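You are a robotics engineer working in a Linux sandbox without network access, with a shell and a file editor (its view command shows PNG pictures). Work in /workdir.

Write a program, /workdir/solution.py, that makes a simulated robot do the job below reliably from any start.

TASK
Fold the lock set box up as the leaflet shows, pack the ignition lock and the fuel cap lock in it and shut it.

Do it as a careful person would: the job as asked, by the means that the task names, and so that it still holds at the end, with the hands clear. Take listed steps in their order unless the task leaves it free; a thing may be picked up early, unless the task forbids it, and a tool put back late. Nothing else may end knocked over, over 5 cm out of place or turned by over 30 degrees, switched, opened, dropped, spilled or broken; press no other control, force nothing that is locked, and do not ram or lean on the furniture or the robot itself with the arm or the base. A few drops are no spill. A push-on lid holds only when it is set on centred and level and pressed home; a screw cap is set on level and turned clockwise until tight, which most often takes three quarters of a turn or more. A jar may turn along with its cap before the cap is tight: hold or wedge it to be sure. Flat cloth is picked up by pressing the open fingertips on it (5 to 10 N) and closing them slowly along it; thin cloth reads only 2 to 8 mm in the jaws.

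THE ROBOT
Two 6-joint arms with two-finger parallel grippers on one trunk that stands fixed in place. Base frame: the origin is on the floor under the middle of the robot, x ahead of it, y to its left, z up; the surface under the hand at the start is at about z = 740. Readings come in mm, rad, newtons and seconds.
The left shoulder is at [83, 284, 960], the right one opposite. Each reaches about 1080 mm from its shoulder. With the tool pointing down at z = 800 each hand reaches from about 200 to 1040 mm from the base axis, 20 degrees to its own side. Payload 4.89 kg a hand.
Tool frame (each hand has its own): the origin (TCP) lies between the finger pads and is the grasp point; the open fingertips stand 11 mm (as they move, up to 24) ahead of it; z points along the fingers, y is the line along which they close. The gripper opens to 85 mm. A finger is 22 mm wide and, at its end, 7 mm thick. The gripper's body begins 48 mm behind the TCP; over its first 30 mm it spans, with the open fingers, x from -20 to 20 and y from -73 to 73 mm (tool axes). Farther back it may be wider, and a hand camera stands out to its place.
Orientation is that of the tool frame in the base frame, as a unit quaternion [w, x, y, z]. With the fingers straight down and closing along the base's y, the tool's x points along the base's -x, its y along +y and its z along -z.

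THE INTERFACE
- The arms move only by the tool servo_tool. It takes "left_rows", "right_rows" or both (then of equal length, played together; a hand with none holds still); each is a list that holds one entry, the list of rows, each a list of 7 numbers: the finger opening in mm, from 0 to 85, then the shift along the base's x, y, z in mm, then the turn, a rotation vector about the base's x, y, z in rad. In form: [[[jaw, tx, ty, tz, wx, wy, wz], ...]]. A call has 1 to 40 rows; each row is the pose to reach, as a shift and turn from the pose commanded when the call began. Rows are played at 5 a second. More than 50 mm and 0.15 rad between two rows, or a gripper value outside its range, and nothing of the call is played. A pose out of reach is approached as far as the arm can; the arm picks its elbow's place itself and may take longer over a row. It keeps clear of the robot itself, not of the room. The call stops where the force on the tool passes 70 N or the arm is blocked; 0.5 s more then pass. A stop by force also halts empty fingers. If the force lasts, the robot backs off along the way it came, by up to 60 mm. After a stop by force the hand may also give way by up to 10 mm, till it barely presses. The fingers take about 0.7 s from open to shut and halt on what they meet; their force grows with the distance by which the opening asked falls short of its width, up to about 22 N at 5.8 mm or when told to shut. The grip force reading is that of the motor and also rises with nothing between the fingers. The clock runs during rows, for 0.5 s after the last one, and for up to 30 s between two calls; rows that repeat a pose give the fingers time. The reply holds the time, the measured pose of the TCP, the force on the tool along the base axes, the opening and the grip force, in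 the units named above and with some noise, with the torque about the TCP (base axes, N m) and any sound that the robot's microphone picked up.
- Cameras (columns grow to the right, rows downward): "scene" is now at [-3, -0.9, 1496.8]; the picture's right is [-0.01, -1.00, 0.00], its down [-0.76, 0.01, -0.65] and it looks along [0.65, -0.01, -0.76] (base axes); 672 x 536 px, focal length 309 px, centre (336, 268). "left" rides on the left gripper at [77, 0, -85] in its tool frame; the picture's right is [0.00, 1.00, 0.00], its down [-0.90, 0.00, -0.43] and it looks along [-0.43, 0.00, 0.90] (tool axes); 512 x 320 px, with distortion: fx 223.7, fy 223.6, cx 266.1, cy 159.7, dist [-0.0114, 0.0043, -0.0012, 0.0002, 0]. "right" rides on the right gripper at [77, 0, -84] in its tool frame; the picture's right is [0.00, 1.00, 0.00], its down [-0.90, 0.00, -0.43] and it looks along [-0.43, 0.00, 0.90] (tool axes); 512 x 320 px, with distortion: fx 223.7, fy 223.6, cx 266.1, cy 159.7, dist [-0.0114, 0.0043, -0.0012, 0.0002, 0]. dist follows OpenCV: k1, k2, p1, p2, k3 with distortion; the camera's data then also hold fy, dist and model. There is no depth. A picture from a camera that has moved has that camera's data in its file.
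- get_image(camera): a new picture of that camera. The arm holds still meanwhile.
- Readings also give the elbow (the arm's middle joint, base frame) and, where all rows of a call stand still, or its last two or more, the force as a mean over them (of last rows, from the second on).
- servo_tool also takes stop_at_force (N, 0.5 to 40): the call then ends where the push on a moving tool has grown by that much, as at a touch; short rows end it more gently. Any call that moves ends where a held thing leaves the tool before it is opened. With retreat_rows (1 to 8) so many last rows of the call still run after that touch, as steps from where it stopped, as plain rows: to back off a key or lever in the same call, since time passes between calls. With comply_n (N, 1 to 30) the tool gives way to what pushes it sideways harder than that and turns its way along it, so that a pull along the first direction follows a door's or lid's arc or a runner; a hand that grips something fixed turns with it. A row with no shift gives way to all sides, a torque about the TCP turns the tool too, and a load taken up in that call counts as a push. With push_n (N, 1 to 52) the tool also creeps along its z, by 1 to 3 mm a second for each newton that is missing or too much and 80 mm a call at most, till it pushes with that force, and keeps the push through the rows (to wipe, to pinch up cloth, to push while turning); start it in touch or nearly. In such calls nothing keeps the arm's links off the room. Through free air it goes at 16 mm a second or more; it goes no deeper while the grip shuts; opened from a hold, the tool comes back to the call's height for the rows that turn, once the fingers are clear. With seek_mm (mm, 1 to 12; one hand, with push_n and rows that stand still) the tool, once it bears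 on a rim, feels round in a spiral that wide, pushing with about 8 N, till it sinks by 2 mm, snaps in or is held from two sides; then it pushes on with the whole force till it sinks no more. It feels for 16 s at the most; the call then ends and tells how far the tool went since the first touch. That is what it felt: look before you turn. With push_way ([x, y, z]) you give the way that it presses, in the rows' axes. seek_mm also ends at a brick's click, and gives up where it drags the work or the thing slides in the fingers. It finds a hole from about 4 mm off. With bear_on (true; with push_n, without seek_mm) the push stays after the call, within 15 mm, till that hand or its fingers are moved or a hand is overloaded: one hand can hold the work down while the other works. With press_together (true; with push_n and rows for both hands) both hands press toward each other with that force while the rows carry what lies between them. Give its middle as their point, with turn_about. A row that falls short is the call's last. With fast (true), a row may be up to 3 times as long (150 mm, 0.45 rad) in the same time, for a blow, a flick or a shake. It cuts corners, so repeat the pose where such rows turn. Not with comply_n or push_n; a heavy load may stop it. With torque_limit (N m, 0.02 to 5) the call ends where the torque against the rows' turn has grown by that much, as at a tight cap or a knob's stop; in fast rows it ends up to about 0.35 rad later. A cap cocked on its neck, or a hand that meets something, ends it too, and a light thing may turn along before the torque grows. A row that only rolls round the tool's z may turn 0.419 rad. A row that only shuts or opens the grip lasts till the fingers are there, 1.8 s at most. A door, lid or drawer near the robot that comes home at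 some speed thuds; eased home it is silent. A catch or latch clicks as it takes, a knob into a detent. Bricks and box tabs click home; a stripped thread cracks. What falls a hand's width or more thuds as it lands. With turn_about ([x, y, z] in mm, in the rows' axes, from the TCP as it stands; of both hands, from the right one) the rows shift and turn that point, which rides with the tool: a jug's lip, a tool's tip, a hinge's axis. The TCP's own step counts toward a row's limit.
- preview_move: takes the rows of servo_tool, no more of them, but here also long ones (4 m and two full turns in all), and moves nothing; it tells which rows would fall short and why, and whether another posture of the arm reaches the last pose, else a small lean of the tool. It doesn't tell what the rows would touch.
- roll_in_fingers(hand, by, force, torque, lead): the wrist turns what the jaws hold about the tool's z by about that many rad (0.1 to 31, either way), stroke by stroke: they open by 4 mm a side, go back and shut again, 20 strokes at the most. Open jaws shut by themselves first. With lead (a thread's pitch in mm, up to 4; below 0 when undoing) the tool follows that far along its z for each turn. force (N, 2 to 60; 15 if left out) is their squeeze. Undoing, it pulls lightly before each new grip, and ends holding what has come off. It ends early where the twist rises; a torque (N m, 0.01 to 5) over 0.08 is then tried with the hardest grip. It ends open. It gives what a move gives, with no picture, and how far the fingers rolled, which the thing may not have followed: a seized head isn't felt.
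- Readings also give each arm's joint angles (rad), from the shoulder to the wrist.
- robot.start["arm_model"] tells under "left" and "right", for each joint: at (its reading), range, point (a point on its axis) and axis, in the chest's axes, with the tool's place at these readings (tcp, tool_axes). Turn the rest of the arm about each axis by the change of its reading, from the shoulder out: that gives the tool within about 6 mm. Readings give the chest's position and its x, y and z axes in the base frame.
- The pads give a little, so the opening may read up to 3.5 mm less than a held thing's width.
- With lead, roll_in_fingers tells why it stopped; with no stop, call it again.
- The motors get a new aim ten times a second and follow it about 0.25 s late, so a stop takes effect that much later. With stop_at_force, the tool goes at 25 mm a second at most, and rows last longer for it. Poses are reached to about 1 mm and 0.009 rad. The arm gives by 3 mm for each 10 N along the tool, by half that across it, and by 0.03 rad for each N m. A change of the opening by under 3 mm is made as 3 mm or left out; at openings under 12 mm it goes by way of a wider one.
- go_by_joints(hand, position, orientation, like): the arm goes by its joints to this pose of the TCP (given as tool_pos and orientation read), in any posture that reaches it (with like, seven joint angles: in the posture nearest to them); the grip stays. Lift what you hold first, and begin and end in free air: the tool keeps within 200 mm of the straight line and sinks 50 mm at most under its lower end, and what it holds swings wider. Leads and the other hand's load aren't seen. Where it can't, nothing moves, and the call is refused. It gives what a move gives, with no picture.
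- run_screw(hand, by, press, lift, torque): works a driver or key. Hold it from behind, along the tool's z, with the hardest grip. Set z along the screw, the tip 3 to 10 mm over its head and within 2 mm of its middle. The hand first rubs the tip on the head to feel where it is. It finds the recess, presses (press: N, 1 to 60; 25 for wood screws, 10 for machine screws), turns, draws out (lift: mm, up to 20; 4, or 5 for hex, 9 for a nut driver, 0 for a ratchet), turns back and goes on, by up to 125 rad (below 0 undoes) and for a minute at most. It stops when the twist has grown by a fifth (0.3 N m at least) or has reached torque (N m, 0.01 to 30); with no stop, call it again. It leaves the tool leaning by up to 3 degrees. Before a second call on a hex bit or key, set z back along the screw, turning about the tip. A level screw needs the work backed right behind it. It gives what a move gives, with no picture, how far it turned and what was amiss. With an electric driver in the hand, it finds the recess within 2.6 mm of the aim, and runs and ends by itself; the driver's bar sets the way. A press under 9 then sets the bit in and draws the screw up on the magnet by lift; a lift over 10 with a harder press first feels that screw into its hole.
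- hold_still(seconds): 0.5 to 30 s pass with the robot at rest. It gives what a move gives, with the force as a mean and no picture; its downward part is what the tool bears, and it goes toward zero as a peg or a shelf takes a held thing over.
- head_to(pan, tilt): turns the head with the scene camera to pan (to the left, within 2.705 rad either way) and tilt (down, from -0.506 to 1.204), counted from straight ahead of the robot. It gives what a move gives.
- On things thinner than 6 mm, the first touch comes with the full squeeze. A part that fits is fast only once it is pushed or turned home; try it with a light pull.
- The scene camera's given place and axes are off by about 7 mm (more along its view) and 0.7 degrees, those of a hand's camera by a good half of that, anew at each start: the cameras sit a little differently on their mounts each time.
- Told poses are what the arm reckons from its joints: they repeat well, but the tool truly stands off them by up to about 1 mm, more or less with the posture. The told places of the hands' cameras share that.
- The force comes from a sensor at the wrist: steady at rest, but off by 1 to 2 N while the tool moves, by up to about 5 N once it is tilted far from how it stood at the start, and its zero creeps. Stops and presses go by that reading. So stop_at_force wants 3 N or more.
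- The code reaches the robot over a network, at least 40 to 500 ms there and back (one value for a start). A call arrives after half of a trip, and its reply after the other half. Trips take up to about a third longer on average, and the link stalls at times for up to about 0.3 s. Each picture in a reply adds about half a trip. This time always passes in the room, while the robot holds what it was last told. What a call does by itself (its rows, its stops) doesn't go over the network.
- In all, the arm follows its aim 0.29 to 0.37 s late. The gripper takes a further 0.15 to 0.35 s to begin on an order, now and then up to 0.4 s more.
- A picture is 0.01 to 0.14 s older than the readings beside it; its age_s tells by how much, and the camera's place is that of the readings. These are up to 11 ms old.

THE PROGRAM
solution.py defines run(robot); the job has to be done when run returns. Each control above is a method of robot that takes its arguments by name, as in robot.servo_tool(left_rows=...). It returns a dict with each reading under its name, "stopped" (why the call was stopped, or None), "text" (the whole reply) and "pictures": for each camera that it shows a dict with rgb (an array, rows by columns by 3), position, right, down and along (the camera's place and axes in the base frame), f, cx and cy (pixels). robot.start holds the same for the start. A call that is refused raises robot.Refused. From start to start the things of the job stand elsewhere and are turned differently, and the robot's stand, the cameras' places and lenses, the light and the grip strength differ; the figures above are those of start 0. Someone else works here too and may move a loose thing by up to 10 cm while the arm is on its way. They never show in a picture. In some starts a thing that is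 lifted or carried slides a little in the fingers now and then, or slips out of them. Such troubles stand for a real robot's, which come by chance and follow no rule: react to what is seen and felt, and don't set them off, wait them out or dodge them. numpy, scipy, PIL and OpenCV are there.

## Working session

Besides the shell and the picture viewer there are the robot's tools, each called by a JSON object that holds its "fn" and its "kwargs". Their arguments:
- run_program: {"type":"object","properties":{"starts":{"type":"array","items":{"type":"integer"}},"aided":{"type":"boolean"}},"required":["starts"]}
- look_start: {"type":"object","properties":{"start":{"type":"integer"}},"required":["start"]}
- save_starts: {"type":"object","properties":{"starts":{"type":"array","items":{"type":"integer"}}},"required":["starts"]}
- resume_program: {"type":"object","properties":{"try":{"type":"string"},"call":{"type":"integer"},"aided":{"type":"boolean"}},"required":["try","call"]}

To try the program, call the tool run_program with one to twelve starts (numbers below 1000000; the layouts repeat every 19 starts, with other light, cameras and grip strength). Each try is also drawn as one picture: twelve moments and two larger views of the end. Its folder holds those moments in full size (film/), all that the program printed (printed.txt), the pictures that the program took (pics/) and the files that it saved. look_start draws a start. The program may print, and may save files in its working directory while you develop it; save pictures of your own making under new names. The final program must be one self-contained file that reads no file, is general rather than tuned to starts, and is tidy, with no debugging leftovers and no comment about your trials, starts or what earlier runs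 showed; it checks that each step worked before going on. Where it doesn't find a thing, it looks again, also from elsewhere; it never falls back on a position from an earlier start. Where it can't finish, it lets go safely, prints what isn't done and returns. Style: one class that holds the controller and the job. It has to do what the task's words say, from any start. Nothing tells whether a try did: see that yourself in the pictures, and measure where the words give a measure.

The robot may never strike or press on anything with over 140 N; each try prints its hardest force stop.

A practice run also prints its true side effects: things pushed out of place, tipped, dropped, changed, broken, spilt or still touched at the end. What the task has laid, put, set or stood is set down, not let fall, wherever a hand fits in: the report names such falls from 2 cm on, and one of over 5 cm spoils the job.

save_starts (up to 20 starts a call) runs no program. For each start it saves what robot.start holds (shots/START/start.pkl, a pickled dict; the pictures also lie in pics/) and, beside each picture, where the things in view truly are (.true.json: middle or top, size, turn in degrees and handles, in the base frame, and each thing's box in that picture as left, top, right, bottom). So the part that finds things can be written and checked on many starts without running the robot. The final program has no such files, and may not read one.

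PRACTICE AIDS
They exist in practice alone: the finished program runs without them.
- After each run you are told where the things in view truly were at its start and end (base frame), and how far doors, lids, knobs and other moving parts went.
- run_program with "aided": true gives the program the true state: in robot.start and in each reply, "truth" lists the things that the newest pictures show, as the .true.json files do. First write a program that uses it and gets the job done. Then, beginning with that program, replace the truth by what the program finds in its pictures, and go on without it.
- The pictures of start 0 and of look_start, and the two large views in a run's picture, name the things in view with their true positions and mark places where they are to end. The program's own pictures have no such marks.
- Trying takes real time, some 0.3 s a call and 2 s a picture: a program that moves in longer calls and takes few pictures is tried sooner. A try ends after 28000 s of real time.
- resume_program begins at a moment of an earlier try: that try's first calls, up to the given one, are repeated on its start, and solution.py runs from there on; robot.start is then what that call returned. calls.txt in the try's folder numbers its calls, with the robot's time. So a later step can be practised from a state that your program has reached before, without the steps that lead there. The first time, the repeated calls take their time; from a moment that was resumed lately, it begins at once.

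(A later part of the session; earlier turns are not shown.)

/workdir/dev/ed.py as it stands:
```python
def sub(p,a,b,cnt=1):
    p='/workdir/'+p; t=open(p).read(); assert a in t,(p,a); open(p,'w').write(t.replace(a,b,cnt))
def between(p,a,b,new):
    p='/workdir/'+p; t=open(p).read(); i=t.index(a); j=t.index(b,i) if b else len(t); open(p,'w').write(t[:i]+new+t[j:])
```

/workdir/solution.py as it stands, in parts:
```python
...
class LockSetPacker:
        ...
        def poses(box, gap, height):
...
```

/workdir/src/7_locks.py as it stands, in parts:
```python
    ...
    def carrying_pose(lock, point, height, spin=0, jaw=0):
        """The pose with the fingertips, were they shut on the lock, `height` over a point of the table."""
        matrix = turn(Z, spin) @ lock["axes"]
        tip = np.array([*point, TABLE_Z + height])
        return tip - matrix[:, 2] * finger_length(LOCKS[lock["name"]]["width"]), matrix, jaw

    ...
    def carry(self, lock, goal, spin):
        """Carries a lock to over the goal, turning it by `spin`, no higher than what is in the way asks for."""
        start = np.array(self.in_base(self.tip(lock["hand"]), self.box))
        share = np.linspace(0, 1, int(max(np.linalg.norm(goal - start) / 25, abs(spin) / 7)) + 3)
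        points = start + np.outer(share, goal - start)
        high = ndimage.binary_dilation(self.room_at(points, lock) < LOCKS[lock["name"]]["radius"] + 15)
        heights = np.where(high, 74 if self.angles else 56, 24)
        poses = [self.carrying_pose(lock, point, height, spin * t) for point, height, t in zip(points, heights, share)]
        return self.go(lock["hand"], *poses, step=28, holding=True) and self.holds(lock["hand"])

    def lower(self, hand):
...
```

```bash
cd /workdir && awk '$1+0>=527 && $1+0<=920' runs/066_start92225/log.txt | grep -E "carry|lower|release:259|knock|push_flat|drag" | sed -E 's/box\([^)]*\)//; s/ [A-Za-z]+=-?[0-9]+//g' | cut -c1-190 | grep -v "look_\|PIC" | head -120
```

```text
555 carry:1185<transfer F[-27.4 4.5 73.3]f[1 0 0]w0  ign[589 46 759] fue[641 35 759] STOP stopped in row 5 (left hand): the held thing left the tool; the commanded pose is now the measured o
572 carry:1185<transfer F[-29.6 3.1 74.4]f[1 1 -2]w34  ign[582 53 819] fue[645 36 759]
573 lower:1191<transfer F[-29.9 3.4 20.3]f[1 0 1]w34  ign[582 53 765] fue[645 36 759] STOP stopped in row 16 (left hand): the force on the tool changed by as much as was asked; the commanded
574 lower:1191<transfer F[-30.1 3.3 20.4]f[1 0 0]w34  ign[582 53 765] fue[645 36 759] STOP stopped in row 3 (left hand): the force on the tool changed by as much as was asked; the commanded 
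593 carry:1185<transfer F[47.4 1.8 74.8]f[1 0 -1]w57  ign[583 54 759] fue[658 54 825]
594 lower:1191<transfer F[47.3 2.1 8.2]f[1 0 2]w57  ign[583 54 759] fue[658 54 759] STOP stopped in row 18 (left hand): the force on the tool changed by as much as was asked; the commanded p
613 grasp:1157<knock F[45.7 3.6 70.8]f[1 1 0]w85  ign[583 54 759] fue[658 54 759]
615 grasp:1165<knock F[45.7 3.6 69.1]f[1 1 1]w80  ign[583 54 759] fue[658 54 759]
616 grasp:1166<knock F[46.1 4.1 14.9]f[1 0 1]w80  ign[583 54 759] fue[658 54 759]
617 grasp:1170<knock F[46.1 4.2 8.2]f[0 0 1]w57  ign[583 54 759] fue[658 52 759]
618 grasp:1171<knock F[46.1 4.2 8.2]f[0 0 1]w57  ign[583 54 759] fue[658 52 759]
619 carry:1185<knock F[49. -76.9 74.1]f[0 1 -1]w57 
620 knock:1501 F[48.8 -76.7 74. ]f[0 1 -1]w57 
621 release:260<knock F[48.8 -76.7 77.6]f[1 1 0]w71 
622 release:261<knock F[48.2 -76.7 109.9]f[1 1 0]w71 
644 carry:1185<transfer F[-30.2 1.9 74.6]f[0 0 -1]w36  ign[587 47 821] fue[669 195 756]
645 lower:1191<transfer F[-30.2 2.6 18.7]f[0 0 -1]w36  ign[587 46 765] fue[669 195 756] STOP stopped in row 16 (left hand): the force on the tool changed by as much as was asked; the command
646 lower:1191<transfer F[-30.4 2.6 18.7]f[0 0 -1]w36  ign[587 46 765] fue[669 195 756] STOP stopped in row 3 (left hand): the force on the tool changed by as much as was asked; the commande
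677 carry:1185<transfer F[46.9 2.2 73.6]f[0 0 -2]w56  ign[588 46 759] fue[658 54 821]
678 lower:1191<transfer F[47.4 2.3 11.4]f[0 0 1]w56  ign[588 46 759] fue[659 53 759] STOP stopped in row 18 (left hand): the force on the tool changed by as much as was asked; the commanded 
697 grasp:1157<knock F[47.1 3.5 70.7]f[1 1 0]w85  ign[588 46 759] fue[659 53 759]
699 grasp:1165<knock F[47.1 3.5 68.9]f[0 1 1]w80  ign[588 46 759] fue[659 53 759]
700 grasp:1166<knock F[47.3 3.7 14.8]f[0 0 1]w80  ign[588 46 759] fue[659 53 759]
701 grasp:1170<knock F[47.4 3.7 7.8]f[0 0 1]w56  ign[588 46 759] fue[659 52 759]
702 grasp:1171<knock F[47.4 3.7 7.8]f[0 0 1]w56  ign[588 46 759] fue[659 52 759]
703 carry:1185<knock F[36.4 -19.2 73.7]f[0 1 -1]w56 
704 knock:1502 F[35.6 -19. 99.2]f[0 0 -2]w56 
705 knock:1504 F[35.9 -19.1 98.8]f[0 0 -1]w56 
706 knock:1507 F[36.5 -19.1 99.9]f[-2 1 -1]w56 
707 knock:1507 F[36.3 -19.3 84.4]f[-2 1 -1]w56 
708 release:260<knock F[33. -24.8 88. ]f[-3 1 0]w81 
709 release:261<knock F[33. -24.8 110.4]f[-2 1 0]w81 
710 knock:1508 
731 drag_clear:1126<grasp F[-39.6 -20.1 66.7]f[0 1 0]w0  ign[589 47 759] fue[649 86 767]
732 drag_clear:1127<grasp F[-39.5 -20.2 35.8]f[0 0 1]w0  ign[589 47 759] fue[649 86 767] STOP stopped in row 11 (left hand): the force on the tool changed by as much as was asked; the comman
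733 drag_clear:1129<grasp F[-39.3 -20.3 35.7]f[-2 0 4]w0  ign[589 47 759] fue[649 86 767]
734 drag_clear:1130<grasp F[-23.5 4.5 35.1]f[-1 -1 3]w0  ign[601 31 759] fue[649 86 767]
735 drag_clear:1131<grasp F[-23.7 4.8 108.4]f[0 1 0]w0  ign[601 31 759] fue[649 86 767]
751 carry:1185<transfer F[-29.7 2.9 74.3]f[0 1 -2]w34  ign[587 47 820] fue[651 86 767]
752 lower:1191<transfer F[-29.9 3.1 20.1]f[0 0 -1]w34  ign[587 47 766] fue[651 86 767] STOP stopped in row 16 (left hand): the force on the tool changed by as much as was asked; the commande
753 lower:1191<transfer F[-30. 3.1 20.1]f[0 0 -1]w34  ign[587 47 766] fue[651 86 767] STOP stopped in row 3 (left hand): the force on the tool changed by as much as was asked; the commanded 
766 push_flat:1104<pack_locks F[21.3 -69.8 69.8]f[0 0 1]w14 
767 push_flat:1105<pack_locks F[21.1 -69.3 51.4]f[1 1 2]w14  STOP stopped in row 7 (left hand): the force on the tool changed by as much as was asked; the commanded pose now li
768 push_flat:1106<pack_locks F[21.6 -69.5 108.6]f[0 0 0]w14 
778 push_flat:1104<pack_locks F[21.1 -69.7 68.4]f[0 0 0]w14 
779 push_flat:1105<pack_locks F[21.6 -69.5 51.6]f[0 0 3]w14  STOP stopped in row 7 (left hand): the force on the tool changed by as much as was asked; the commanded pose now li
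780 push_flat:1106<pack_locks F[21.4 -69.6 107.1]f[0 0 0]w14 
790 push_flat:1104<pack_locks F[48. -3. 70.3]f[0 0 1]w14 
791 push_flat:1105<pack_locks F[40. -21.1 51.8]f[-1 2 2]w14  STOP stopped in row 12 (left hand): the force on the tool changed by as much as was asked; the commanded pose now l
792 push_flat:1106<pack_locks F[40.5 -21.4 108.3]f[0 0 0]w14 
808 carry:1185<transfer F[46.7 2. 74.7]f[0 0 -1]w56  ign[585 45 759] fue[660 54 820]
809 lower:1191<transfer F[47. 2. 13.8]f[0 0 1]w56  ign[585 45 759] fue[660 54 759] STOP stopped in row 17 (left hand): the force on the tool changed by as much as was asked; the commanded po
828 grasp:1157<knock F[48.9 4.1 70.6]f[0 0 0]w85  ign[585 45 759] fue[660 54 759]
830 grasp:1165<knock F[48.9 4.1 68.9]f[0 0 0]w80  ign[585 45 759] fue[660 54 759]
831 grasp:1166<knock F[49. 4.1 15.1]f[0 0 0]w80  ign[585 45 759] fue[660 54 759]
832 grasp:1170<knock F[49. 4.1 8.2]f[0 0 0]w56  ign[585 45 759] fue[661 52 759]
833 grasp:1171<knock F[49. 4.1 8.2]f[0 0 0]w56  ign[585 45 759] fue[661 52 759]
834 carry:1185<knock F[55. -66.9 73.8]f[0 1 -2]w56 
835 knock:1501 F[55.1 -66.8 74. ]f[0 1 -2]w56 
836 release:260<knock F[55.1 -66.8 77.6]f[0 1 0]w70 
837 release:261<knock F[55.3 -66.9 110.3]f[0 1 0]w70 
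859 carry:1185<transfer F[-30.5 3.2 75.6]f[0 0 -2]w46  ign[579 47 824] fue[674 151 764]
860 lower:1191<transfer F[-30.3 3.2 10.1]f[0 0 -1]w46  ign[579 47 759] fue[674 151 764] STOP stopped in row 19 (left hand): the force on the tool changed by as much as was asked; the command
873 push_flat:1104<pack_locks F[64. -139.2 70. ]f[0 0 0]w14 
874 push_flat:1105<pack_locks F[56.3 -79.6 36.6]f[0 0 0]w14 
875 push_flat:1106<pack_locks F[56.2 -79.5 110.7]f[0 0 0]w14 
891 carry:1185<transfer F[46.8 2.1 73.8]f[0 0 -1]w56  ign[580 37 759] fue[662 35 822]
892 lower:1191<transfer F[47.2 1.9 11. ]f[1 0 1]w56  ign[580 37 759] fue[662 35 759] STOP stopped in row 18 (left hand): the force on the tool changed by as much as was asked; the commanded 
```

```bash
cd /workdir && cat rx; cat sl; sed -n '225,232p' runs/061_start565968/calls.txt | cut -c1-300; for f in runs/0[45]*/log.txt; do grep -H "left the tool" $f | grep -E "carry|lower|transfer" | sed -E 's/box\([^)]*\)//; s/ [A-Za-z]+=-?[0-9]+//g; s/STOP.*//' | cut -c1-170; done
```

```text
#!/bin/bash
# rx RUN CALL : build a resume experiment
cd /workdir; python3 dev/st.py $1 $2 > dev/state.py; ./mk "dev/state.py dev/res.py dev/exp.py"
#!/bin/bash
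# sl run from-pattern count [drop]
grep -A${3:-30} -m1 -E "$2" /workdir/runs/$1/log.txt | sed -E "s/ (${4:-Lf|Rf|Lb|Rb|Ls|Rs})=-?[0-9]+//g; s/press_tabs_home/pth/; s/<fold_[a-z_]*//" | cut -c1-190
225 521.9 s servo_tool
226 523.5 s servo_tool
227 525.5 s servo_tool
228 530.4 s servo_tool
229 530.5 s get_image
230 530.7 s get_image
231 532.6 s servo_tool
232 532.7 s get_image
runs/052_start110230/log.txt:250 carry:1073<transfer F[11.9 -132.9 67.8]f[-1 0 0]w0  ign[678 65 760] fue[710 222 756] 
runs/053_start225836/log.txt:225 carry:1074<transfer F[65.2 -158.5 71.1]f[0 -1 0]w0  ign[738 -244 757] fue[744 324 756] 
runs/053_start225836/log.txt:266 carry:1074<transfer F[49.3 -131.3 73.8]f[0 0 0]w0  ign[741 -227 757] fue[744 324 756] 
```

```bash
cd /workdir && for d in $(grep -l "slipped" runs/0[456]*/printed.txt | xargs -n1 dirname); do echo $d $(grep -c slipped $d/printed.txt) $(grep -h slipped $d/printed.txt | cut -c5-12 | tr '\n' ' '); grep -i "left the tool" $d/calls.txt | cut -c1-140 | head -4; done
```

```text
runs/050_start285011 1 ignition
runs/050_start475015 1 ignition
runs/050_start783446 1 fuel cap
runs/051_start848528 1 ignition
runs/051_start98130 1 ignition
runs/052_start110230 1 fuel cap
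runs/053_start225836 2 ignition ignition
runs/054_start274472 1 ignition
runs/056_start708772 3 ignition fuel cap fuel cap
runs/056_start901460 3 ignition fuel cap fuel cap
runs/059_start412510 1 fuel cap
runs/059_start784558 2 ignition fuel cap
runs/060_start307555 1 ignition
runs/061_start565968 1 ignition
runs/061_start643427 2 fuel cap fuel cap
runs/061_start734372 1 ignition
runs/063_start92225 4 fuel cap fuel cap ignition ignition
runs/065_start414048 1 ignition
runs/065_start643427 1 ignition
runs/066_start92225 1 ignition
```

```bash
cd /workdir && python3 - <<'E'
exec(open('dev/ed.py').read())
sub('src/7_locks.py','''for point, height, t in zip(points, heights, share)]
        return self.go''','''for point, height, t in zip(points, heights, share)]
        poses.append(self.carrying_pose(lock, goal, min(heights[-1], 58), spin))
        return self.go''')
E
./mk final && cp solution.py dev/final_v7.py && awk 'length>120' solution.py; python3 -m pyflakes solution.py 2>&1 | head; grep -n "DBG\|open(\|truth" solution.py; python3 - <<'E'
import random,glob,re
used={int(re.search(r'start(\d+)',d).group(1)) for d in glob.glob('/workdir/runs/*start*')}
L=list(range(19)); random.shuffle(L); out=[]
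for l in L+L[:5]:
    while True:
        n=19*random.randrange(200,52000)+l
        if n not in used and n not in out: break
    out.append(n)
print(out[:12]); print(out[12:])
E
```

```text
1416 solution.py
python3.13: No module named pyflakes
[836471, 221301, 344057, 869457, 465943, 37662, 335976, 637516, 428979, 500556, 22434, 513762]
[701018, 436326, 236600, 598921, 604378, 211375, 509306, 469923, 654463, 936249, 27434, 13933]
```

```bash
cd /workdir && cat src/3_model.py src/4_see.py src/5_place.py
```

```text
    # ------------------------------------------------------------------ model of the box

    def build_model(self):
        """Sets up the panels, a map of which panel lies where, and points along the cut edges."""
        self.panels = {}
        for name, (parent, point, way, half) in MIDDLE_PANELS.items():
            self.panels[name] = (parent, point, way, half + [(-u, v) for u, v in half[::-1]])
        for name, (parent, point, way, outline) in PAIRED_PANELS.items():
            for s, tag in ((1, "+"), (-1, "-")):
                self.panels[name + tag] = (parent + tag * (parent in PAIRED_PANELS), (s * point[0], point[1]),
                                           (s * way[0], way[1]), [(s * u, v) for u, v in outline[::s]])
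        self.panel_map = np.zeros((1200, 1200), np.uint8)
        for k, panel in enumerate(self.panels.values()):
            cv2.fillPoly(self.panel_map, [np.int32((np.array(panel[3]) + 300) * 32)], k + 1, shift=4)
        self.edges = {}
        for name, outline in [(name, panel[3]) for name, panel in self.panels.items()] + [("tray", TRAY_TOP)]:
            corners = np.array([(*corner, 0)[:3] for corner in outline], float)
            points, outward = [], []
            for p, q in zip(corners, np.roll(corners, -1, 0)):
                length = np.linalg.norm(q - p)
                count = int(length / 4.5)
                points += [p + (q - p) * (i + 1) / (count + 1) for i in range(count)]
                outward += [np.cross(q - p, Z) / length] * count
            points, outward = np.array(points), np.array(outward)
            cut = outward[:, 1] < 0.5 if name == "tray" else self.panel_at(points + 1.2 * outward) == 0
            self.edges[name] = points[cut], outward[cut]

    def panel_at(self, points):
        cells = np.clip(np.nan_to_num((points[..., :2] + 300) * 2 + 0.5), 0, 1199).astype(int)
        return self.panel_map[cells[..., 1], cells[..., 0]]

    def box_axes(self, pose):
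        return turn(Z, pose[2]) @ np.diag([self.mirror, 1.0, 1.0]), np.array([pose[0], pose[1], TABLE_Z])

    def panel_frames(self, pose, angles):
        """For each panel the map from the flat blank's middle plane to the base frame."""
        axes, origin = self.box_axes(pose)
        frames = {}
        for name, (parent, point, way, _) in self.panels.items():
            matrix, shift = frames.get(parent, (axes, origin + Z * CARD / 2))
            if angles.get(name):
                bend, point = turn([way[1], -way[0], 0], angles[name]), np.array([*point, 0.0])
                matrix, shift = matrix @ bend, shift + matrix @ (point - bend @ point)
            frames[name] = matrix, shift
        return frames

    def cast(self, frames, eye, rays):
        """The number of the first panel on each ray (0 for none) and how far along the ray it lies."""
        first, nearest = np.zeros(rays.shape[:-1], int), np.full(rays.shape[:-1], np.inf)
        for k, (matrix, shift) in enumerate(frames.values()):
            start, ways = (eye - shift) @ matrix, rays @ matrix
            far = -start[2] / np.where(abs(ways[..., 2]) < 1e-9, 1e-9, ways[..., 2])
            hit = (self.panel_at(start + ways * far[..., None]) == k + 1) & (far > 0) & (far < nearest)
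            first[hit], nearest[hit] = k + 1, far[hit]
        return first, nearest

    # ------------------------------------------------------------------ cameras

    def camera_frame(self, pic, mount=None):
        """The camera's axes and place, corrected for how it sits on its mount."""
        mount = self.mounts[pic["name"]] if mount is None else mount
        axes = np.column_stack([pic["right"], pic["down"], pic["along"]])
        return axes @ turn(mount[3:], 1), pic["position"] + axes @ mount[:3]

    def project(self, pic, points, mount=None):
        axes, eye = self.camera_frame(pic, mount)
        seen = (points - eye) @ axes
        depth = np.maximum(seen[..., 2], 1.0)
        x, y = np.clip(seen[..., 0] / depth, -2, 2), np.clip(seen[..., 1] / depth, -2, 2)
        k1, k2, p1, p2, k3 = pic.get("dist", np.zeros(5))
        r2 = x * x + y * y
        k = 1 + r2 * (k1 + r2 * (k2 + r2 * k3))
        x, y = x * k + 2 * p1 * x * y + p2 * (r2 + 2 * x * x), y * k + p1 * (r2 + 2 * y * y) + 2 * p2 * x * y
        return np.stack([pic["cx"] + pic["f"] * x, pic["cy"] + pic.get("fy", pic["f"]) * y], -1)

    def rays(self, pic, pixels):
        lens = np.array([[pic["f"], 0, pic["cx"]], [0, pic.get("fy", pic["f"]), pic["cy"]], [0, 0, 1]])
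        flat = cv2.undistortPoints(np.float64(pixels).reshape(-1, 1, 2), lens, np.float64(pic.get("dist", np.zeros(5))))
        return np.pad(flat[:, 0], ((0, 0), (0, 1)), constant_values=1) @ self.camera_frame(pic)[0].T

    @staticmethod
    def sample(pic, pixels):
        """The colours at these pixels; black outside the picture."""
        pixels = np.float32(pixels)
        return cv2.remap(np.float32(pic["rgb"]), pixels[..., 0], pixels[..., 1], cv2.INTER_LINEAR)

    def true_colours(self, pic):
        """The picture without its camera's exposure and colour cast, which the first sight of the table tells.

        No pixel is left quite black, for black stands for what lies outside the picture."""
        raw = pic["rgb"]
        if pic["name"] not in self.gains:
            top = self.top_view(pic, MAP[100:200:2, 110:410:2])[0]
            table = top[(top.argmax(-1) == 1) & (top[..., 1] > 40) & (top[..., 1] < 250)]
            if len(table) > 300:
                self.gains[pic["name"]] = TABLE_COLOUR / np.median(table, axis=0)
        rgb = np.maximum(raw, 1) * self.gains.get(pic["name"], 1.0)
        # Bright card burns out in red and then in green. Its blue tells how bright it is, and that it is not white.
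        burnt = (raw > 250) & (raw[..., :1] > 250) & (raw[..., 2:] < 250) & (rgb[..., 2:] < 190)
        return np.float32(np.where(burnt, np.maximum(rgb, rgb[..., 2:] * CARD_TINT), rgb))

    @staticmethod
    def is_card(rgb):
        r, g, b = np.moveaxis(rgb, -1, 0)
        return (r - b > 0.12 * r + 5) & (r > 0.96 * g)

    # ------------------------------------------------------------------ finding the box

    def edge_points(self, frames, eye, names):
        """Points on the cut edges as they show from this eye, and the edges' directions."""
        points, along = [], []
        for name in names:
            (matrix, shift), (flat, outward) = frames.get(name, frames["floor"]), self.edges[name]
            to_eye = (eye - shift) @ matrix - flat
            face = np.sign(to_eye[:, 2]) * (np.sum(to_eye * outward, 1) < 0)
            points.append((flat + np.outer(face, Z) * CARD / 2) @ matrix.T + shift)
            along.append(np.cross(Z, outward) @ matrix.T)
        return np.vstack(points), np.vstack(along)

    def match_outline(self, pic, frames, names, window):
        """Finds the box's outline in a picture within `window` mm of where it is expected.

        Gives which edge points were found, their pixels, their normals in the picture and how
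        many should have been in view."""
        eye = self.camera_frame(pic)[1]
        points, along = self.edge_points(frames, eye, names)
        pixels = self.project(pic, points)
        normal = (self.project(pic, points + along) - pixels)[:, ::-1] * [1, -1]
        normal /= np.linalg.norm(normal, axis=1, keepdims=True) + 1e-9
        scale = pic["f"] / np.median(np.linalg.norm(points - eye, axis=1))
        gap = 1.5 + 2.5 * scale
        behind, ahead = (self.cast(frames, eye, self.rays(pic, pixels + s * gap * normal))[0] > 0 for s in (-1, 1))
        normal[ahead] *= -1
        reach = int(np.ceil(2 + window * scale))
        steps = np.arange(-reach - 3, reach + 3.1, 0.5)
        colours = self.sample(pic, pixels[:, None] + steps[:, None] * normal[:, None])
        brightness = colours.max(-1)
        shown = (behind != ahead) & (brightness[:, len(steps) // 2 - 4:len(steps) // 2 + 5].max(1) > 45)
        slope = -ndimage.gaussian_filter1d(colours @ [2.0, -1.0, -1.0], 1.6, axis=1, order=1)
        card = self.is_card(colours)
        allowed = card[:, :-12] & (brightness[:, 12:] > 35) & (brightness.min(1, keepdims=True) > 0)
        best = 6 + np.argmax(slope[:, 6:-6] * allowed, 1)
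        rows = np.arange(len(best))
        before, peak, after = (slope[rows, best + k] for k in (-1, 0, 1))
        found = shown & allowed[rows, best - 6] & (peak > 4) & (peak >= before) & (peak >= after)
        offset = steps[best] + 0.25 * (before - after) / np.minimum(before - 2 * peak + after, -1e-6)
        return found, (pixels + offset[:, None] * normal)[found], normal[found], int(shown.sum())

    def fit_box(self, pics, pose, names, calibrate=False, still=False, windows=(14, 7, 3, 2)):
        """Fits the box's place (x, y, turn) to the outlines of these panels in the pictures.

        With `calibrate` the cameras' mounts are fitted too, with `still` only they. Gives the place
        and the share of the outline that agrees with it."""
        cameras = sorted({pic["name"] for pic in pics}) if calibrate else []
        spread = np.concatenate([[1e-3 if still else 1e3] * 3] + [MOUNT_SPREAD[name] for name in cameras])
        expected = np.concatenate([pose, np.zeros(6 * len(cameras))])
        x = np.concatenate([pose] + [self.mounts[name] for name in cameras])
        for window in windows:
            frames = self.panel_frames(x[:3], self.angles)
            matches = [self.match_outline(pic, frames, names, window) for pic in pics]
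            if sum(len(match[1]) for match in matches) < 15:
                return np.array(pose, float), 0.0
            axes, origin = self.box_axes(x[:3])
            local = [(self.edge_points(frames, self.camera_frame(pic)[1], names)[0][match[0]] - origin) @ axes
                     for pic, match in zip(pics, matches)]

            def errors(x):
                axes, origin = self.box_axes(x[:3])
                mounts = dict(zip(cameras, x[3:].reshape(-1, 6)))
                return np.concatenate([
                    np.sum((self.project(pic, points @ axes.T + origin, mounts.get(pic["name"])) - pixels) * normal, 1)
                    for pic, points, (_, pixels, normal, _) in zip(pics, local, matches)])

            for _ in range(3):
                weight = 1 / np.sqrt(1 + (errors(x) / (0.25 * window)) ** 2)
                x = least_squares(lambda x: np.r_[errors(x) * weight, (x - expected) / spread], x, method="lm").x
            self.mounts.update(zip(cameras, x[3:].reshape(-1, 6)))
        return x[:3], np.sum(abs(errors(x)) < 1.5) / max(sum(match[3] for match in matches), 30)

    def flat_panels(self):
        """The panels that still lie flat on the table, and the tray's walls once they are locked."""
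        flat = set()
        for name, panel in self.panels.items():
            if not self.angles.get(name) and (panel[0] is None or panel[0] in flat):
                flat.add(name)
        return sorted(flat - {"floor"}) + ["tray"] * (self.angles.get("inner") == 90)

    def top_view(self, pic, grid, height=0):
        """What a picture shows on a level grid, which of it is the box, and the pixels behind it."""
        points = np.dstack([grid, np.full(grid.shape[:2], TABLE_Z + height)])
        eye, pixels = self.camera_frame(pic)[1], self.project(pic, points)
        box = self.cast(self.panel_frames(self.box, self.angles), eye, points - eye)[0] > 0
        return self.sample(pic, pixels), box, pixels

    def search_box(self, pic):
        """Looks for the box's shape all over the head camera's picture and takes its place if it fits."""
        grid, eye = MAP[::2, ::2], self.camera_frame(pic)[1]
        warmth = np.float32(self.top_view(pic, grid)[0] @ [2.0, -1.0, -1.0])
        patch = np.stack(np.meshgrid(*[np.arange(-55, 56) * 2 * MAP_CELL] * 2, [TABLE_Z], indexing="ij"), -1)[:, :, 0]
        rays = patch + [*self.box[:2], 0] - eye
        found = []
        for yaw in self.box[2] + np.arange(-180, 180, 4):
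            shape = self.cast(self.panel_frames([*self.box[:2], yaw], self.angles), eye, rays)[0] > 0
            ring = ndimage.binary_dilation(shape, iterations=4) & ~shape
            score = cv2.filter2D(warmth, -1, np.float32(shape / shape.sum() - ring / ring.sum()))
            found.append((score.max(), *grid.reshape(-1, 2)[score.argmax()], wrap(yaw)))
        pose, agreement = self.fit_box([pic], max(found)[1:], list(self.panels))
        if agreement > 0.4:
            self.box = pose
        return agreement > 0.4

    @staticmethod
    def foreign(top, box):
        """Where a top view shows neither the green table nor the box's brown card."""
        top = cv2.GaussianBlur(top, (0, 0), 1.2)
        green, warm = (top @ weights / (top.sum(-1) + 1) for weights in ([-1.0, 2.0, -1.0], [1.0, 0.0, -1.0]))
        table = green > np.median(np.append(green[green > 0.05], 0.1)) - 0.04
        card = warm > np.median(np.append(warm[box & (warm > 0.08)], 0.165)) - 0.085
        return ~table & ~(ndimage.binary_dilation(box, iterations=3) & card)

    @staticmethod
    def blobs(mask, grid, area):
        """The patches of a mask that have at least this area, with their middles, headings and sizes."""
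        cell = abs(grid[1, 0, 0] - grid[0, 0, 0])
        labels, count = ndimage.label(ndimage.binary_opening(mask))
        found = []
        for k in range(1, count + 1):
            points = grid[labels == k]
            if len(points) * cell ** 2 > area:
                axes = np.linalg.svd(points - points.mean(0), full_matrices=False)[2]
                low, high = np.percentile(points @ axes.T, [0.5, 99.5], axis=0)
                found.append({"middle": (low + high) / 2 @ axes, "points": points, "length": high[0] - low[0],
                              "breadth": high[1] - low[1], "heading": np.degrees(np.arctan2(axes[0, 1], axes[0, 0]))})
        return found

    def map_table(self, pic):
        """Finds the table's edges, the room that the furniture leaves and the loose things."""
        top, box, _ = self.top_view(pic, MAP)
        other = self.foreign(top, box)
        x, y = MAP[:, 0, 0], MAP[0, :, 1]
        across = np.nanmedian(np.where(box, np.nan, top[..., 1])[:, abs(y) < 450], axis=1)
        self.table_edge = x[np.argmax(ndimage.gaussian_filter1d(across, 1, order=1) * (x > 330) * (x < 720))]
        along = np.median((top[..., 1] * ~other)[abs(x - self.table_edge - 170) < 130], axis=0)
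        along = ndimage.gaussian_filter1d(along, 1, order=1) * (abs(y) > 400)
        other &= ~(self.is_card(top) & (x < self.table_edge + 40)[:, None])
        other |= (y <= y[np.argmax(along * (y < 0))]) | (y >= y[np.argmin(along * (y > 0))])
        other &= (x > self.table_edge + 10)[:, None]
        large = cv2.morphologyEx(np.uint8(other), cv2.MORPH_OPEN, np.ones((29, 29), np.uint8))
        fixed = other & ndimage.binary_dilation(large, iterations=8)
        self.clearance = ndimage.distance_transform_edt(~fixed) * MAP_CELL
        self.floor_room = np.minimum(self.clearance, ndimage.distance_transform_edt(~box) * MAP_CELL)
        eye = self.camera_frame(pic)[1]
        self.loose = []
        for blob in self.blobs(other & ~fixed, MAP, 700):
            blob["middle"] += (eye[:2] - blob["middle"]) * 17 / (eye[2] - TABLE_Z)
            if 35 < blob["length"] < 170 and self.stretch(blob["middle"]) < 1050:
                self.loose.append(blob)

    def stretch(self, point):
        """How far the nearer arm has to reach for a point."""
        return min(np.linalg.norm(point[:2] - shoulder) for shoulder in self.shoulders.values())

    @staticmethod
    def on_map(values, points):
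        cells = np.clip(np.round((np.asarray(points)[..., :2] - MAP[0, 0]) / MAP_CELL), 0, np.array(MAP.shape[:2]) - 1)
        return values[cells[..., 0].astype(int), cells[..., 1].astype(int)]

    def look_round(self, pan, tilt):
        """A picture from the head, with the hands out of the way."""
        self.stand_aside()
        self.call("head_to", pan=pan, tilt=tilt)
        return self.picture("scene")

    def look_at_box(self):
        """A picture from each hand, one over either half of the box."""
        axes, origin = self.box_axes(self.box)
        middle = origin + axes[:, 1] * 65
        return self.look_from({hand: self.view_pose(hand, middle + Y * np.sign(self.shoulders[hand][1]) * 135, 310)
                               for hand in HANDS})

    def locate_box(self):
        """Finds the box afresh with all three cameras, and what else is on the table."""
        for head in HEAD_POSES:
            scene = self.look_round(*head)
            if not self.search_box(scene):
                continue
            pics = self.look_at_box()
            pose = self.fit_box(pics, self.box, self.flat_panels(), windows=(40, 20, 10))[0]
            mounts = dict(self.mounts)
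            pose, agreement = self.fit_box(pics, pose, self.flat_panels(), not self.calibrated, windows=(8, 4, 2))
            if agreement > 0.45:
                self.box = pose
                if not self.angles:
                    self.fit_box([scene], pose, list(self.panels), calibrate=True, still=True, windows=(40, 20, 10, 5))
                self.map_table(scene)
                return pics
            self.mounts = mounts
        raise RuntimeError("the box is nowhere to be seen")

    def calibrate(self):
        """Looks at the flat blank from three sides with each hand, which shows how the cameras sit."""
        axes, origin = self.box_axes(self.box)
        pics = []
        for hand in HANDS:
            self.stand_aside()
            for camera, aim in ((95, 45), (180, 25), (265, 45)):
                point = origin + axes[:, 1] * 55 + aim * np.array([cos(camera), sin(camera), 0])
                if camera == 95:
                    self.go(hand, self.view_pose(hand, point, 280))
                pics += self.look_from({hand: self.view_pose(hand, point, 280, camera, 8)})
        self.stand_aside()
        mounts = dict(self.mounts)
        pose, agreement = self.fit_box(pics, self.box, list(self.panels), calibrate=True)
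        self.calibrated = agreement > 0.6
        self.box, self.mounts = (pose, self.mounts) if self.calibrated else (self.box, mounts)
        return self.calibrated

    def inspect(self):
        """Looks at the box from above and follows it if it has moved. Gives the pictures."""
        pics = self.look_at_box()
        pose, agreement = self.fit_box(pics, self.box, self.flat_panels(), windows=(10, 5, 3, 2))
        if agreement < 0.5:
            return self.locate_box()
        self.box = pose
        return pics

    def fluted_edge(self, name, angle):
        """Points along a panel's fluted edge when it stands at this angle, and their b in the flat blank."""
        a, low, high = FLUTED_EDGES[name[:-1]]
        b = np.arange(low, high, 0.7)
        matrix, shift = self.panel_frames(self.box, {**self.angles, name: angle})[name]
        return np.column_stack([np.full(len(b), a * signs([name])[0]), b, 0 * b]) @ matrix.T + shift, b

    def flute_angle(self, pics, name):
        """The angle at which the flutes in a panel's upturned edge show best, and how well they show."""
        angles = np.arange(50, 126)
        lines, (b, *_) = zip(*[self.fluted_edge(name, angle) for angle in angles])
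        score = 0
        for pic in pics:
            grey = self.sample(pic, self.project(pic, np.array(lines))).mean(-1)
            ripple = (grey / (ndimage.gaussian_filter1d(grey, 8) + 10) - 0.9) * (grey.min(1, keepdims=True) > 0)
            score += abs(ripple @ (np.exp(2j * np.pi * b / FLUTE_PITCH) * np.hanning(len(b)))) * 2 / len(b)
        return int(angles[np.argmax(ndimage.gaussian_filter1d(score, 1.5))]), score.max()

    def agreement(self, pics, names, angles):
        """How many points of these panels' outline the pictures show where these angles would put them."""
        frames, count = self.panel_frames(self.box, {**self.angles, **angles}), 0
        for pic in pics:
            found, pixels, normal, _ = self.match_outline(pic, frames, names, 1)
            expected = self.project(pic, self.edge_points(frames, self.camera_frame(pic)[1], names)[0][found])
            count += np.exp(-np.sum((pixels - expected) * normal, 1) ** 2 / 4).sum()
        return count

    def measure_angle(self, pics, name):
        """How far a panel is folded, by its outline or its flutes. Looks more closely where these are faint."""
        if name[:-1] not in FLUTED_EDGES:
            return max(range(0, 100, 3), key=lambda angle: self.agreement(pics, [name], {name: angle}))
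        angle, score = self.flute_angle(pics, name)
        if score < 0.12:
            point = self.fluted_edge(name, 85)[0].mean(0)[:2]
            hand = self.hand_for(point)
            angle, score = self.flute_angle([self.look_down(hand, point, 190)], name)
        return angle if score > 0.05 else 0

    # ------------------------------------------------------------------ laying the blank out for folding

    def feel_table(self):
        """Touches a free spot of the table with each hand, which tells at what height it reads there."""
        room = np.minimum(self.floor_room, MAP[..., 0] - self.table_edge)
        for blob in self.loose:
            room = np.minimum(room, np.linalg.norm(MAP - blob["middle"], axis=-1) - 55)
        for hand in HANDS:
            wanted = [self.table_edge + 120, np.sign(self.shoulders[hand][1]) * 250]
            spot = MAP.reshape(-1, 2)[np.argmax(np.minimum(room, 70) * 10 - np.linalg.norm(MAP - wanted, axis=-1))]

            def over(height):
                return np.array([*spot, TABLE_Z + height + finger_length(0)]), FINGERS_DOWN, 0

            self.go(hand, over(130), over(50), over(50))
            if not self.go(hand, over(-12), step=3, stop_at_force=5) and abs(self.tip(hand)[2]) < 10:
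                self.rise[hand] += self.tip(hand)[2]
                self.aim[hand] = self.measured(hand)[:2] + (0,)
            self.go(hand, over(50))
            self.stand_aside(hand)

    def choose_way_round(self):
        self.mirror = 1 if abs(wrap(self.box[2])) <= 90 else -1
        self.lid_hand, self.front_hand = HANDS[::self.mirror]

    def laid_out(self):
        """Whether the box lies where both hands reach all of it and the table bears it."""
        x, y, yaw = self.box
        return (abs(x - self.table_edge - 171) < 9 and -135 < y * self.mirror < 5
                and abs(wrap(yaw - 90 * (1 - self.mirror))) < 4)

    def in_base(self, points, box):
        axes, origin = self.box_axes(box)
        return np.asarray(points, float)[..., :2] @ axes[:2, :2].T + origin[:2]

    def slide_path(self, goal, bulge):
        """Places of the blank on its way to the goal, swerving toward the robot by `bulge`."""
        swing = wrap(goal[2] - self.box[2])
        start, end = self.in_base((0, 55), self.box), self.in_base((0, 55), goal)
        path = []
        for t in np.linspace(0, 1, 8 + int((np.linalg.norm(end - start) + 4 * abs(swing) + 2 * bulge) / 12)):
            yaw = self.box[2] + swing * t
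            middle = start + (end - start) * t - [bulge * sin(180 * t), 0]
            path.append(np.array([*(middle - self.in_base((0, 55), (0, 0, yaw))), yaw]))
        return path

    def room_beside(self, path, fingers=()):
        """For each cell of the map, how far it is from the blank's way and from the work area at its end."""
        taken = np.zeros(MAP.shape[:2], np.uint8)
        outline = np.vstack([panel[3] for panel in self.panels.values()]
                            + [np.add(finger, corner) for finger in fingers for corner in ((12, 12), (-12, -12))])
        for shape in [self.in_base(outline, box) for box in path] + [self.in_base(WORK_AREA, path[-1])]:
            cv2.fillConvexPoly(taken, cv2.convexHull(np.int32((shape - MAP[0, 0])[:, ::-1] / MAP_CELL + 0.5)), 1)
        return cv2.distanceTransform(1 - taken, cv2.DIST_L2, 5) * MAP_CELL

    def plan_slide(self):
        """Chooses the goal, the path and the grip, and lists the loose things that are in the way."""
        outline = np.vstack([self.edges[name][0] for name in self.panels])
        plans = []
        for side, bulge, grip in itertools.product((-65, -45, -85, -25, -105), (0, 30, 70), BLANK_GRIPS):
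            goal = np.array([self.table_edge + 171, side * self.mirror, 90 * (1 - self.mirror)])
            path = self.slide_path(goal, bulge)
            fingers = [np.add(point, np.multiply(normal, 16)) for point, normal in grip]
            tracks = np.array([self.in_base(fingers, box) for box in path])
            hands = HANDS if np.mean(tracks[:, 0, 1] - tracks[:, 1, 1]) > 0 else HANDS[::-1]
            gaps = np.array([self.on_map(self.clearance, self.in_base(outline, box)).min() for box in path])
            reach = np.linalg.norm(tracks - [self.shoulders[hand] for hand in hands], axis=-1).max()
            work = max(np.linalg.norm(self.in_base(point, goal) - self.shoulders[hand])
                       for hand, point in ((self.front_hand, (159, -25)), (self.lid_hand, (135, 90))))
            room = self.room_beside(path, fingers)
            blocking = [blob for blob in self.loose if self.on_map(room, blob["middle"]) < blob["length"] / 2 + 20]
            cramped = (max(min(gaps[0], 20) - gaps.min(), 0) + max(35 - self.on_map(self.clearance, tracks).min(), 0)
                       + max(self.table_edge + 15 - tracks[..., 0].min(), 0))
            cost = (20 * cramped + max(reach - UPRIGHT_REACH, 0) + 10 * max(work - UPRIGHT_REACH, 0)
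                    + 30 * len(blocking) + 0.3 * abs(side + 65) + 0.2 * bulge + 10 * BLANK_GRIPS.index(grip))
            plans.append((cost, path, dict(zip(hands, grip)), blocking, room))
        return min(plans, key=lambda plan: plan[0])[1:]

    def slide_blank(self, path, grip):
        """Pinches the flat blank between the sides of both hands' fingertips and slides it along the path."""
        axes = self.box_axes(path[len(path) // 2])[0]

        def poses(box, gap, height):
            for hand, (point, normal) in grip.items():
                way = 1 if (axes @ [*normal, 0])[0] < 0 else -1
                matrix = tool(np.degrees(np.arctan2(way * normal[1], way * normal[0])))
                place = (*np.add(point, np.multiply(normal, gap)), height)
                own = self.box_axes(box)[0]
                lean = own.T @ self.reach_lean(hand, self.at(place, matrix, box=box)[0] + 11 * own @ [*normal, 0]) @ own
                yield self.at(place, lean @ matrix, edge=(-11 * way, 0, 0), box=box)

        def both(stations, **options):
            self.move(dict(zip(grip, zip(*[poses(*station) for station in stations]))), **options)

        both([(path[0], 10, 140), (path[0], 10, 60), (path[0], 10, 60)])
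        pose, agreement = self.fit_box([self.picture(hand) for hand in grip], self.box, self.flat_panels())
        if agreement > 0.3 and np.linalg.norm((pose - self.box) * [1, 1, 4]) < 15:
            both([(path[0], 10, 12)])
            both([(path[0], 10, -0.7), (path[0], -1.5, -0.7)], step=4)
            if max(self.tip(hand)[2] for hand in grip) < 1.5:
                both([(box, -1.5, -0.7) for box in path])
                self.box = path[-1]
            both([(self.box, 8, -0.7), (self.box, 8, 10)], step=4)
        both([(self.box, 10, 140)])

    def lay_out_blank(self):
        """Slides the blank to the middle of the table, square to the robot, and clears the room round it."""
        self.locate_box()
        self.feel_table()
        for _ in range(12):
            self.choose_way_round()
            if self.laid_out():
                path, grip, room = None, None, self.room_beside([self.box])
                blocking = [blob for blob in self.loose if self.on_map(room, blob["middle"]) < blob["length"] / 2 + 12]
            else:
                path, grip, blocking, room = self.plan_slide()
            if blocking:
                self.park(blocking[0], room)
            elif path:
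                self.slide_blank(path, grip)
            elif self.calibrated or (self.calibrate() and self.laid_out()):
                return
            self.locate_box()
        raise RuntimeError("the blank could not be laid out for folding")
```

```bash
cd /workdir && cat src/6_fold.py; cat dev/mont.py
```

```text
    # ------------------------------------------------------------------ folding

    def hold_down(self, hand, point, matrix, force):
        """Pins the card to the table with the shut fingertips."""
        self.go(hand, self.at((*point, 90), matrix), self.at((*point, 14), matrix))
        before = self.force(hand)
        self.go(hand, self.at((*point, CARD - force / 2.2), matrix), step=4)
        change = self.force(hand) - before
        if change[2] < 0.4 * force:
            raise RuntimeError("the holding finger does not bear on the card")
        self.shift(hand, (0.35 * change[0], 0.35 * change[1], 0))

    def crease_pose(self, crease, way, matrix, out, up):
        """The pose with the finger's inner face `out` from a crease, in the panel's way, and `up` over it."""
        way = np.array([*way, 0.0])
        return self.at(np.array([*crease, CARD / 2]) + way * out + Z * up, matrix, edge=-11 * way @ matrix)

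    def pry(self, hand, crease, way, width, matrix, angle=60, grip=16):
        """Raises a flat panel by its cut edge, pressing toward the crease. Gives the crease's place as felt."""
        def pose(out, up):
            return self.crease_pose(crease, way, matrix, out, up)

        def arc(angle, radius):
            return pose(radius * cos(angle), radius * sin(angle) - 1.5 * cos(angle))

        self.go(hand, pose(width + 8, 90), pose(width + 8, 8))
        before, radius = self.force(hand), width - 4
        self.go(hand, pose(width + 7, -2), pose(width + 3, -2), pose(radius, -2), step=3)
        for _ in range(4):
            missing = grip - (self.force(hand) - before)[:2] @ way
            if missing < 2:
                break
            radius -= min(missing / 2.4, 4)
            self.go(hand, pose(radius, -2), step=2)
        error = (self.tip(hand, -11 * np.array([*way, 0]) @ matrix)[:2] - crease) @ way - width + 0.7
        if abs(error) < 6:
            crease, radius = np.add(crease, np.multiply(way, error)), radius - error
        self.go(hand, *[arc(a, radius) for a in range(5, angle + 1, 5)])
        self.go(hand, arc(angle - 5, width + 6), arc(45, width + 14), arc(10, width + 14), step=8)
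        return crease

    def overbend(self, hand, crease, way, width, matrix, angle, dwell):
        """Pushes a raised panel over to `angle` and keeps it there, so that it springs back to upright."""
        def pose(a):
            if a <= 90:
                return self.crease_pose(crease, way, matrix, width * cos(a) + 1.5 * sin(a), width * sin(a) - 12)
            radius = width - 12
            return self.crease_pose(crease, way, matrix, radius * cos(a) + 1.5 * sin(a), radius * sin(a) - 1.5 * cos(a))

        self.go(hand, *[pose(a) for a in [*np.arange(30, angle, 8), angle]])
        if dwell:
            self.wait(dwell)
        self.go(hand, *[pose(a) for a in np.arange(angle - 10, 60, -10)],
                self.crease_pose(crease, way, matrix, width / 2 + 8, 90))

    def fold_up(self, hand, crease, way, width, matrix, angle, dwell, grip=16):
        crease = self.pry(hand, crease, way, width, matrix, grip=grip)
        self.overbend(hand, crease, way, width, matrix, angle, dwell)

    def fold_until_done(self, fold, least):
        """Has `fold` bend the panels named in `least` until each is seen to stand at its least angle."""
        left = list(least)
        for attempt in range(4):
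            fold(left, attempt)
            self.angles.update({name: least[name] for name in left})
            pics = self.inspect()
            self.angles.update({name: self.measure_angle(pics, name) for name in left})
            left = [name for name in left if self.angles[name] < least[name]]
            if not left:
                return
        raise RuntimeError("these panels do not stay up: " + ", ".join(left))

    def bend_sides(self, names, attempt):
        self.go(self.front_hand, self.at((0, -200, 140), tool()))
        self.hold_down(self.lid_hand, (0, 25), tool(180, 35, 90), 26)
        for s in signs(names):
            self.fold_up(self.front_hand, (s * 91.5, -25), (s, 0), 48.5, tool(), 149 + 3 * attempt, 10)
        self.go(self.front_hand, self.at((0, -160, 120), tool()))
        self.let_go(self.lid_hand, 55)

    def fold_sides(self):
        self.inspect()
        self.fold_until_done(self.bend_sides, {"side-": 76, "side+": 76})

    def let_go(self, hand, back):
        """Lifts a holding finger off the card and draws it back along b."""
        point, (_, matrix, _) = self.tip(hand), self.aim[hand]
        matrix = self.box_axes(self.box)[0].T @ matrix @ np.diag([1, self.mirror, 1])
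        self.go(hand, self.at((*point[:2], 14), matrix), self.at((point[0], point[1] + back, 110), matrix))

    def swing_ear(self, hand, side, end, angle, dwell):
        """Swings an ear of a standing side into the tray."""
        def pose(a, gap=0, height=14):
            along, out = np.array([-side * sin(a), end * cos(a)]), np.array([side * cos(a), end * sin(a)])
            point = np.array([side * 94, end * 65.5]) + 42 * along + out * (1.5 + gap + abs(out) @ [11, 14])
            return self.at((*point, height), tool())

        self.go(hand, pose(0, 18, 74), pose(0, 18))
        self.go(hand, *[pose(a) for a in np.linspace(0, angle, 19)])
        self.wait(dwell)
        self.go(hand, *[pose(a) for a in np.linspace(angle, 60, 8)], pose(60, 5, 74))

    def bend_ears(self, names, attempt):
        end = 1 if names[0].startswith("back") else -1
        hand, holder = (self.lid_hand, self.front_hand)[::end]
        self.go(hand, self.at((0, end * 160, 120), tool()))
        self.hold_down(holder, (0, -end * 25), tool(180, 35, -end * 90), 14)
        for side in signs(names):
            self.swing_ear(hand, side, end, 150, 4 + 4 * attempt)
        self.go(hand, self.at((0, end * 160, 120), tool()))
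        self.let_go(holder, -end * 45)

    def fold_ears(self):
        self.fold_until_done(self.bend_ears, {"front ear+": 68, "front ear-": 68})
        self.fold_until_done(self.bend_ears, {"back ear+": 68, "back ear-": 68})

    def fold_front(self):
        """Raises the front wall, rolls its inner half over the ears and presses the tabs into their slots."""
        hand, holder, holding = self.front_hand, self.lid_hand, tool(180, 38, 90)
        self.go(hand, self.at((0, -200, 120), tool(-90)))
        self.hold_down(holder, (0, -92), holding, 36)
        # A firm push along the inner wall keeps the narrow rim flat, so that the wall bends at its own crease.
        crease = self.pry(hand, (0, -120.5), (0, -1), 49.5, tool(-90), 65, 21)
        self.box[:2] = self.in_base((0, crease[1] + 120.5), self.box)
        self.go(hand, self.at((0, -210, 14), tool(180, 20, -90)))
        self.let_go(holder, 42)
        self.hold_down(holder, (0, 45), holding, 18)

        raising = tool(-90, 20, -90)
        self.go(hand, self.at((0, -200, 14), raising))
        self.go(hand, *[self.at((0, -69 - 88 * cos(a), 8 + 72 * sin(a)), raising) for a in range(0, 91, 10)], step=10)
        self.go(hand, self.at((0, -58, 80), raising), self.at((0, -48, 74), raising))
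        self.go(hand, self.at((0, -90, 84), raising), self.at((0, -150, 84), raising), step=15)

        def jaws(b, z, opening, lean=20):
            return self.at((40, b, z), tool(180, lean, -90), opening, edge=(0, opening / 2, 0))

        roll = [jaws(-65 + 36 * sin(a) - 1.5 * cos(a), 53 + 36 * cos(a) + 1.5 * sin(a), opening, lean)
                for a, opening, lean in ((60, 56, 20), (75, 53, 20), (90, 47, 20), (105, 43, 15), (120, 39, 10),
                                         (135, 33, 5), (150, 25, 0), (165, 17, 0))]
        self.go(hand, jaws(-150, 80, 56))
        self.go(hand, jaws(-100, 78, 56), jaws(-50, 78, 56), step=10)
        self.go(hand, *roll, step=2)
        self.let_go(holder, 15)
        self.pinch_wall(18)
        locked = False
        for attempt in range(4):
            if attempt or self.opening(hand) > 14:
                self.free_tabs()
            locked = self.opening(hand) <= 14 and self.press_tabs_home()
            if locked:
                break
        self.release(hand, 20)
        if not locked:
            raise RuntimeError("the inner wall's tabs did not click into their slots")
        self.angles.update(dict.fromkeys(("front", "rim", "inner", "side+", "side-", "front ear+", "front ear-"), 90))
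        self.inspect()

    def pinch_wall(self, height, jaw=7):
        self.go(self.front_hand, self.at((40, -65.5, height), tool(), jaw), step=4)
        self.wait(1)

    def free_tabs(self):
        """Draws the pinched inner wall up a little, so that its tabs stop dragging on the floor."""
        self.hold_down(self.lid_hand, (0, 45), tool(180, 38, 90), 18)
        self.shift(self.front_hand, jaw=24)
        self.settle_aim(self.front_hand)
        for height, jaw in ((16, 24), (16, 7), (28, 7), (19, 7)):
            self.pinch_wall(height, jaw)
        self.let_go(self.lid_hand, 15)

    def press_tabs_home(self):
        """Presses on the rim of the wall that the other hand pinches. True if the tabs were heard to click."""
        hand, leaning = self.lid_hand, tool(180, 35, 180)

        def press(z):
            return self.at((-55, -64.5, z), leaning, edge=(11, 0, 0))

        self.sounds = ""
        self.go(hand, self.at((-55, 60, 100), leaning), press(75))
        before = self.force(hand)
        self.go(hand, press(56))
        for z in range(46, 12, -3):
            self.go(hand, press(z), step=2)
            if (self.force(hand) - before)[2] > (40 if "click" in self.sounds else 54):
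                break
        self.wait(2)
        if "click" in self.sounds:
            # The pinch's friction would keep the inner wall from sinking the last millimetre.
            self.shift(self.front_hand, jaw=20)
            self.wait(2)
        self.go(hand, press(75), step=10)
        self.go(hand, self.at((-55, 100, 100), leaning))
        return "click" in self.sounds

    def bend_lid_flaps(self, names, attempt):
        hand, holder, holding = self.lid_hand, self.front_hand, tool(180, 35, -90)
        self.move({holder: [self.at((0, -20, 140), holding)], hand: [self.at((0, 260, 140), tool())]})
        if signs(names):
            self.hold_down(holder, (0, 157), holding, 22)
            for s in signs(names):
                self.fold_up(hand, (s * 87, 205), (s, 0), 40, tool(), 164, 10 + 8 * attempt, grip=14)
            self.let_go(holder, 0)
        if "flap" in names:
            self.go(hand, self.at((60, 300, 120), tool()), self.at((0, 300, 120), tool(90)))
            self.hold_down(holder, (0, 178), holding, 24)
            self.fold_up(hand, (0, 245), (0, 1), 39, tool(90), 110, 0, grip=18)
            self.let_go(holder, -20)
        self.go(holder, self.at((0, -65, 140), tool()))

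    def fold_lid_flaps(self):
        self.fold_until_done(self.bend_lid_flaps, {"wing-": 90, "wing+": 90, "flap": 39})
import sys,glob,os,cv2,numpy as np
rows=[]
for d in sorted(glob.glob('/workdir/runs/'+sys.argv[1]+'*'),key=lambda d:int(d.split('start')[1])):
    P=sorted(glob.glob(d+'/pics/*.png'))
    hand=[p for p in P if 'scene' not in p]
    last=hand[-1]; side=last.split('_')[-1]
    tray=[p for p in hand[-3:-1] if p.endswith(side)][0]
    a=cv2.imread(tray)[0:230,130:400]; b=cv2.imread(last)[0:230,130:400]
    F=sorted(glob.glob(d+'/film/*')); F=[f for f in F if 'scene' in f or True]
    t=np.hstack([a,b]); cv2.putText(t,d.split('start')[1],(4,16),0,.6,(0,255,255),2); rows.append(t)
while len(rows)%3: rows.append(rows[0]*0)
cv2.imwrite('/workdir/v/m.png',np.vstack([np.hstack(rows[i:i+3]) for i in range(0,len(rows),3)]))
```

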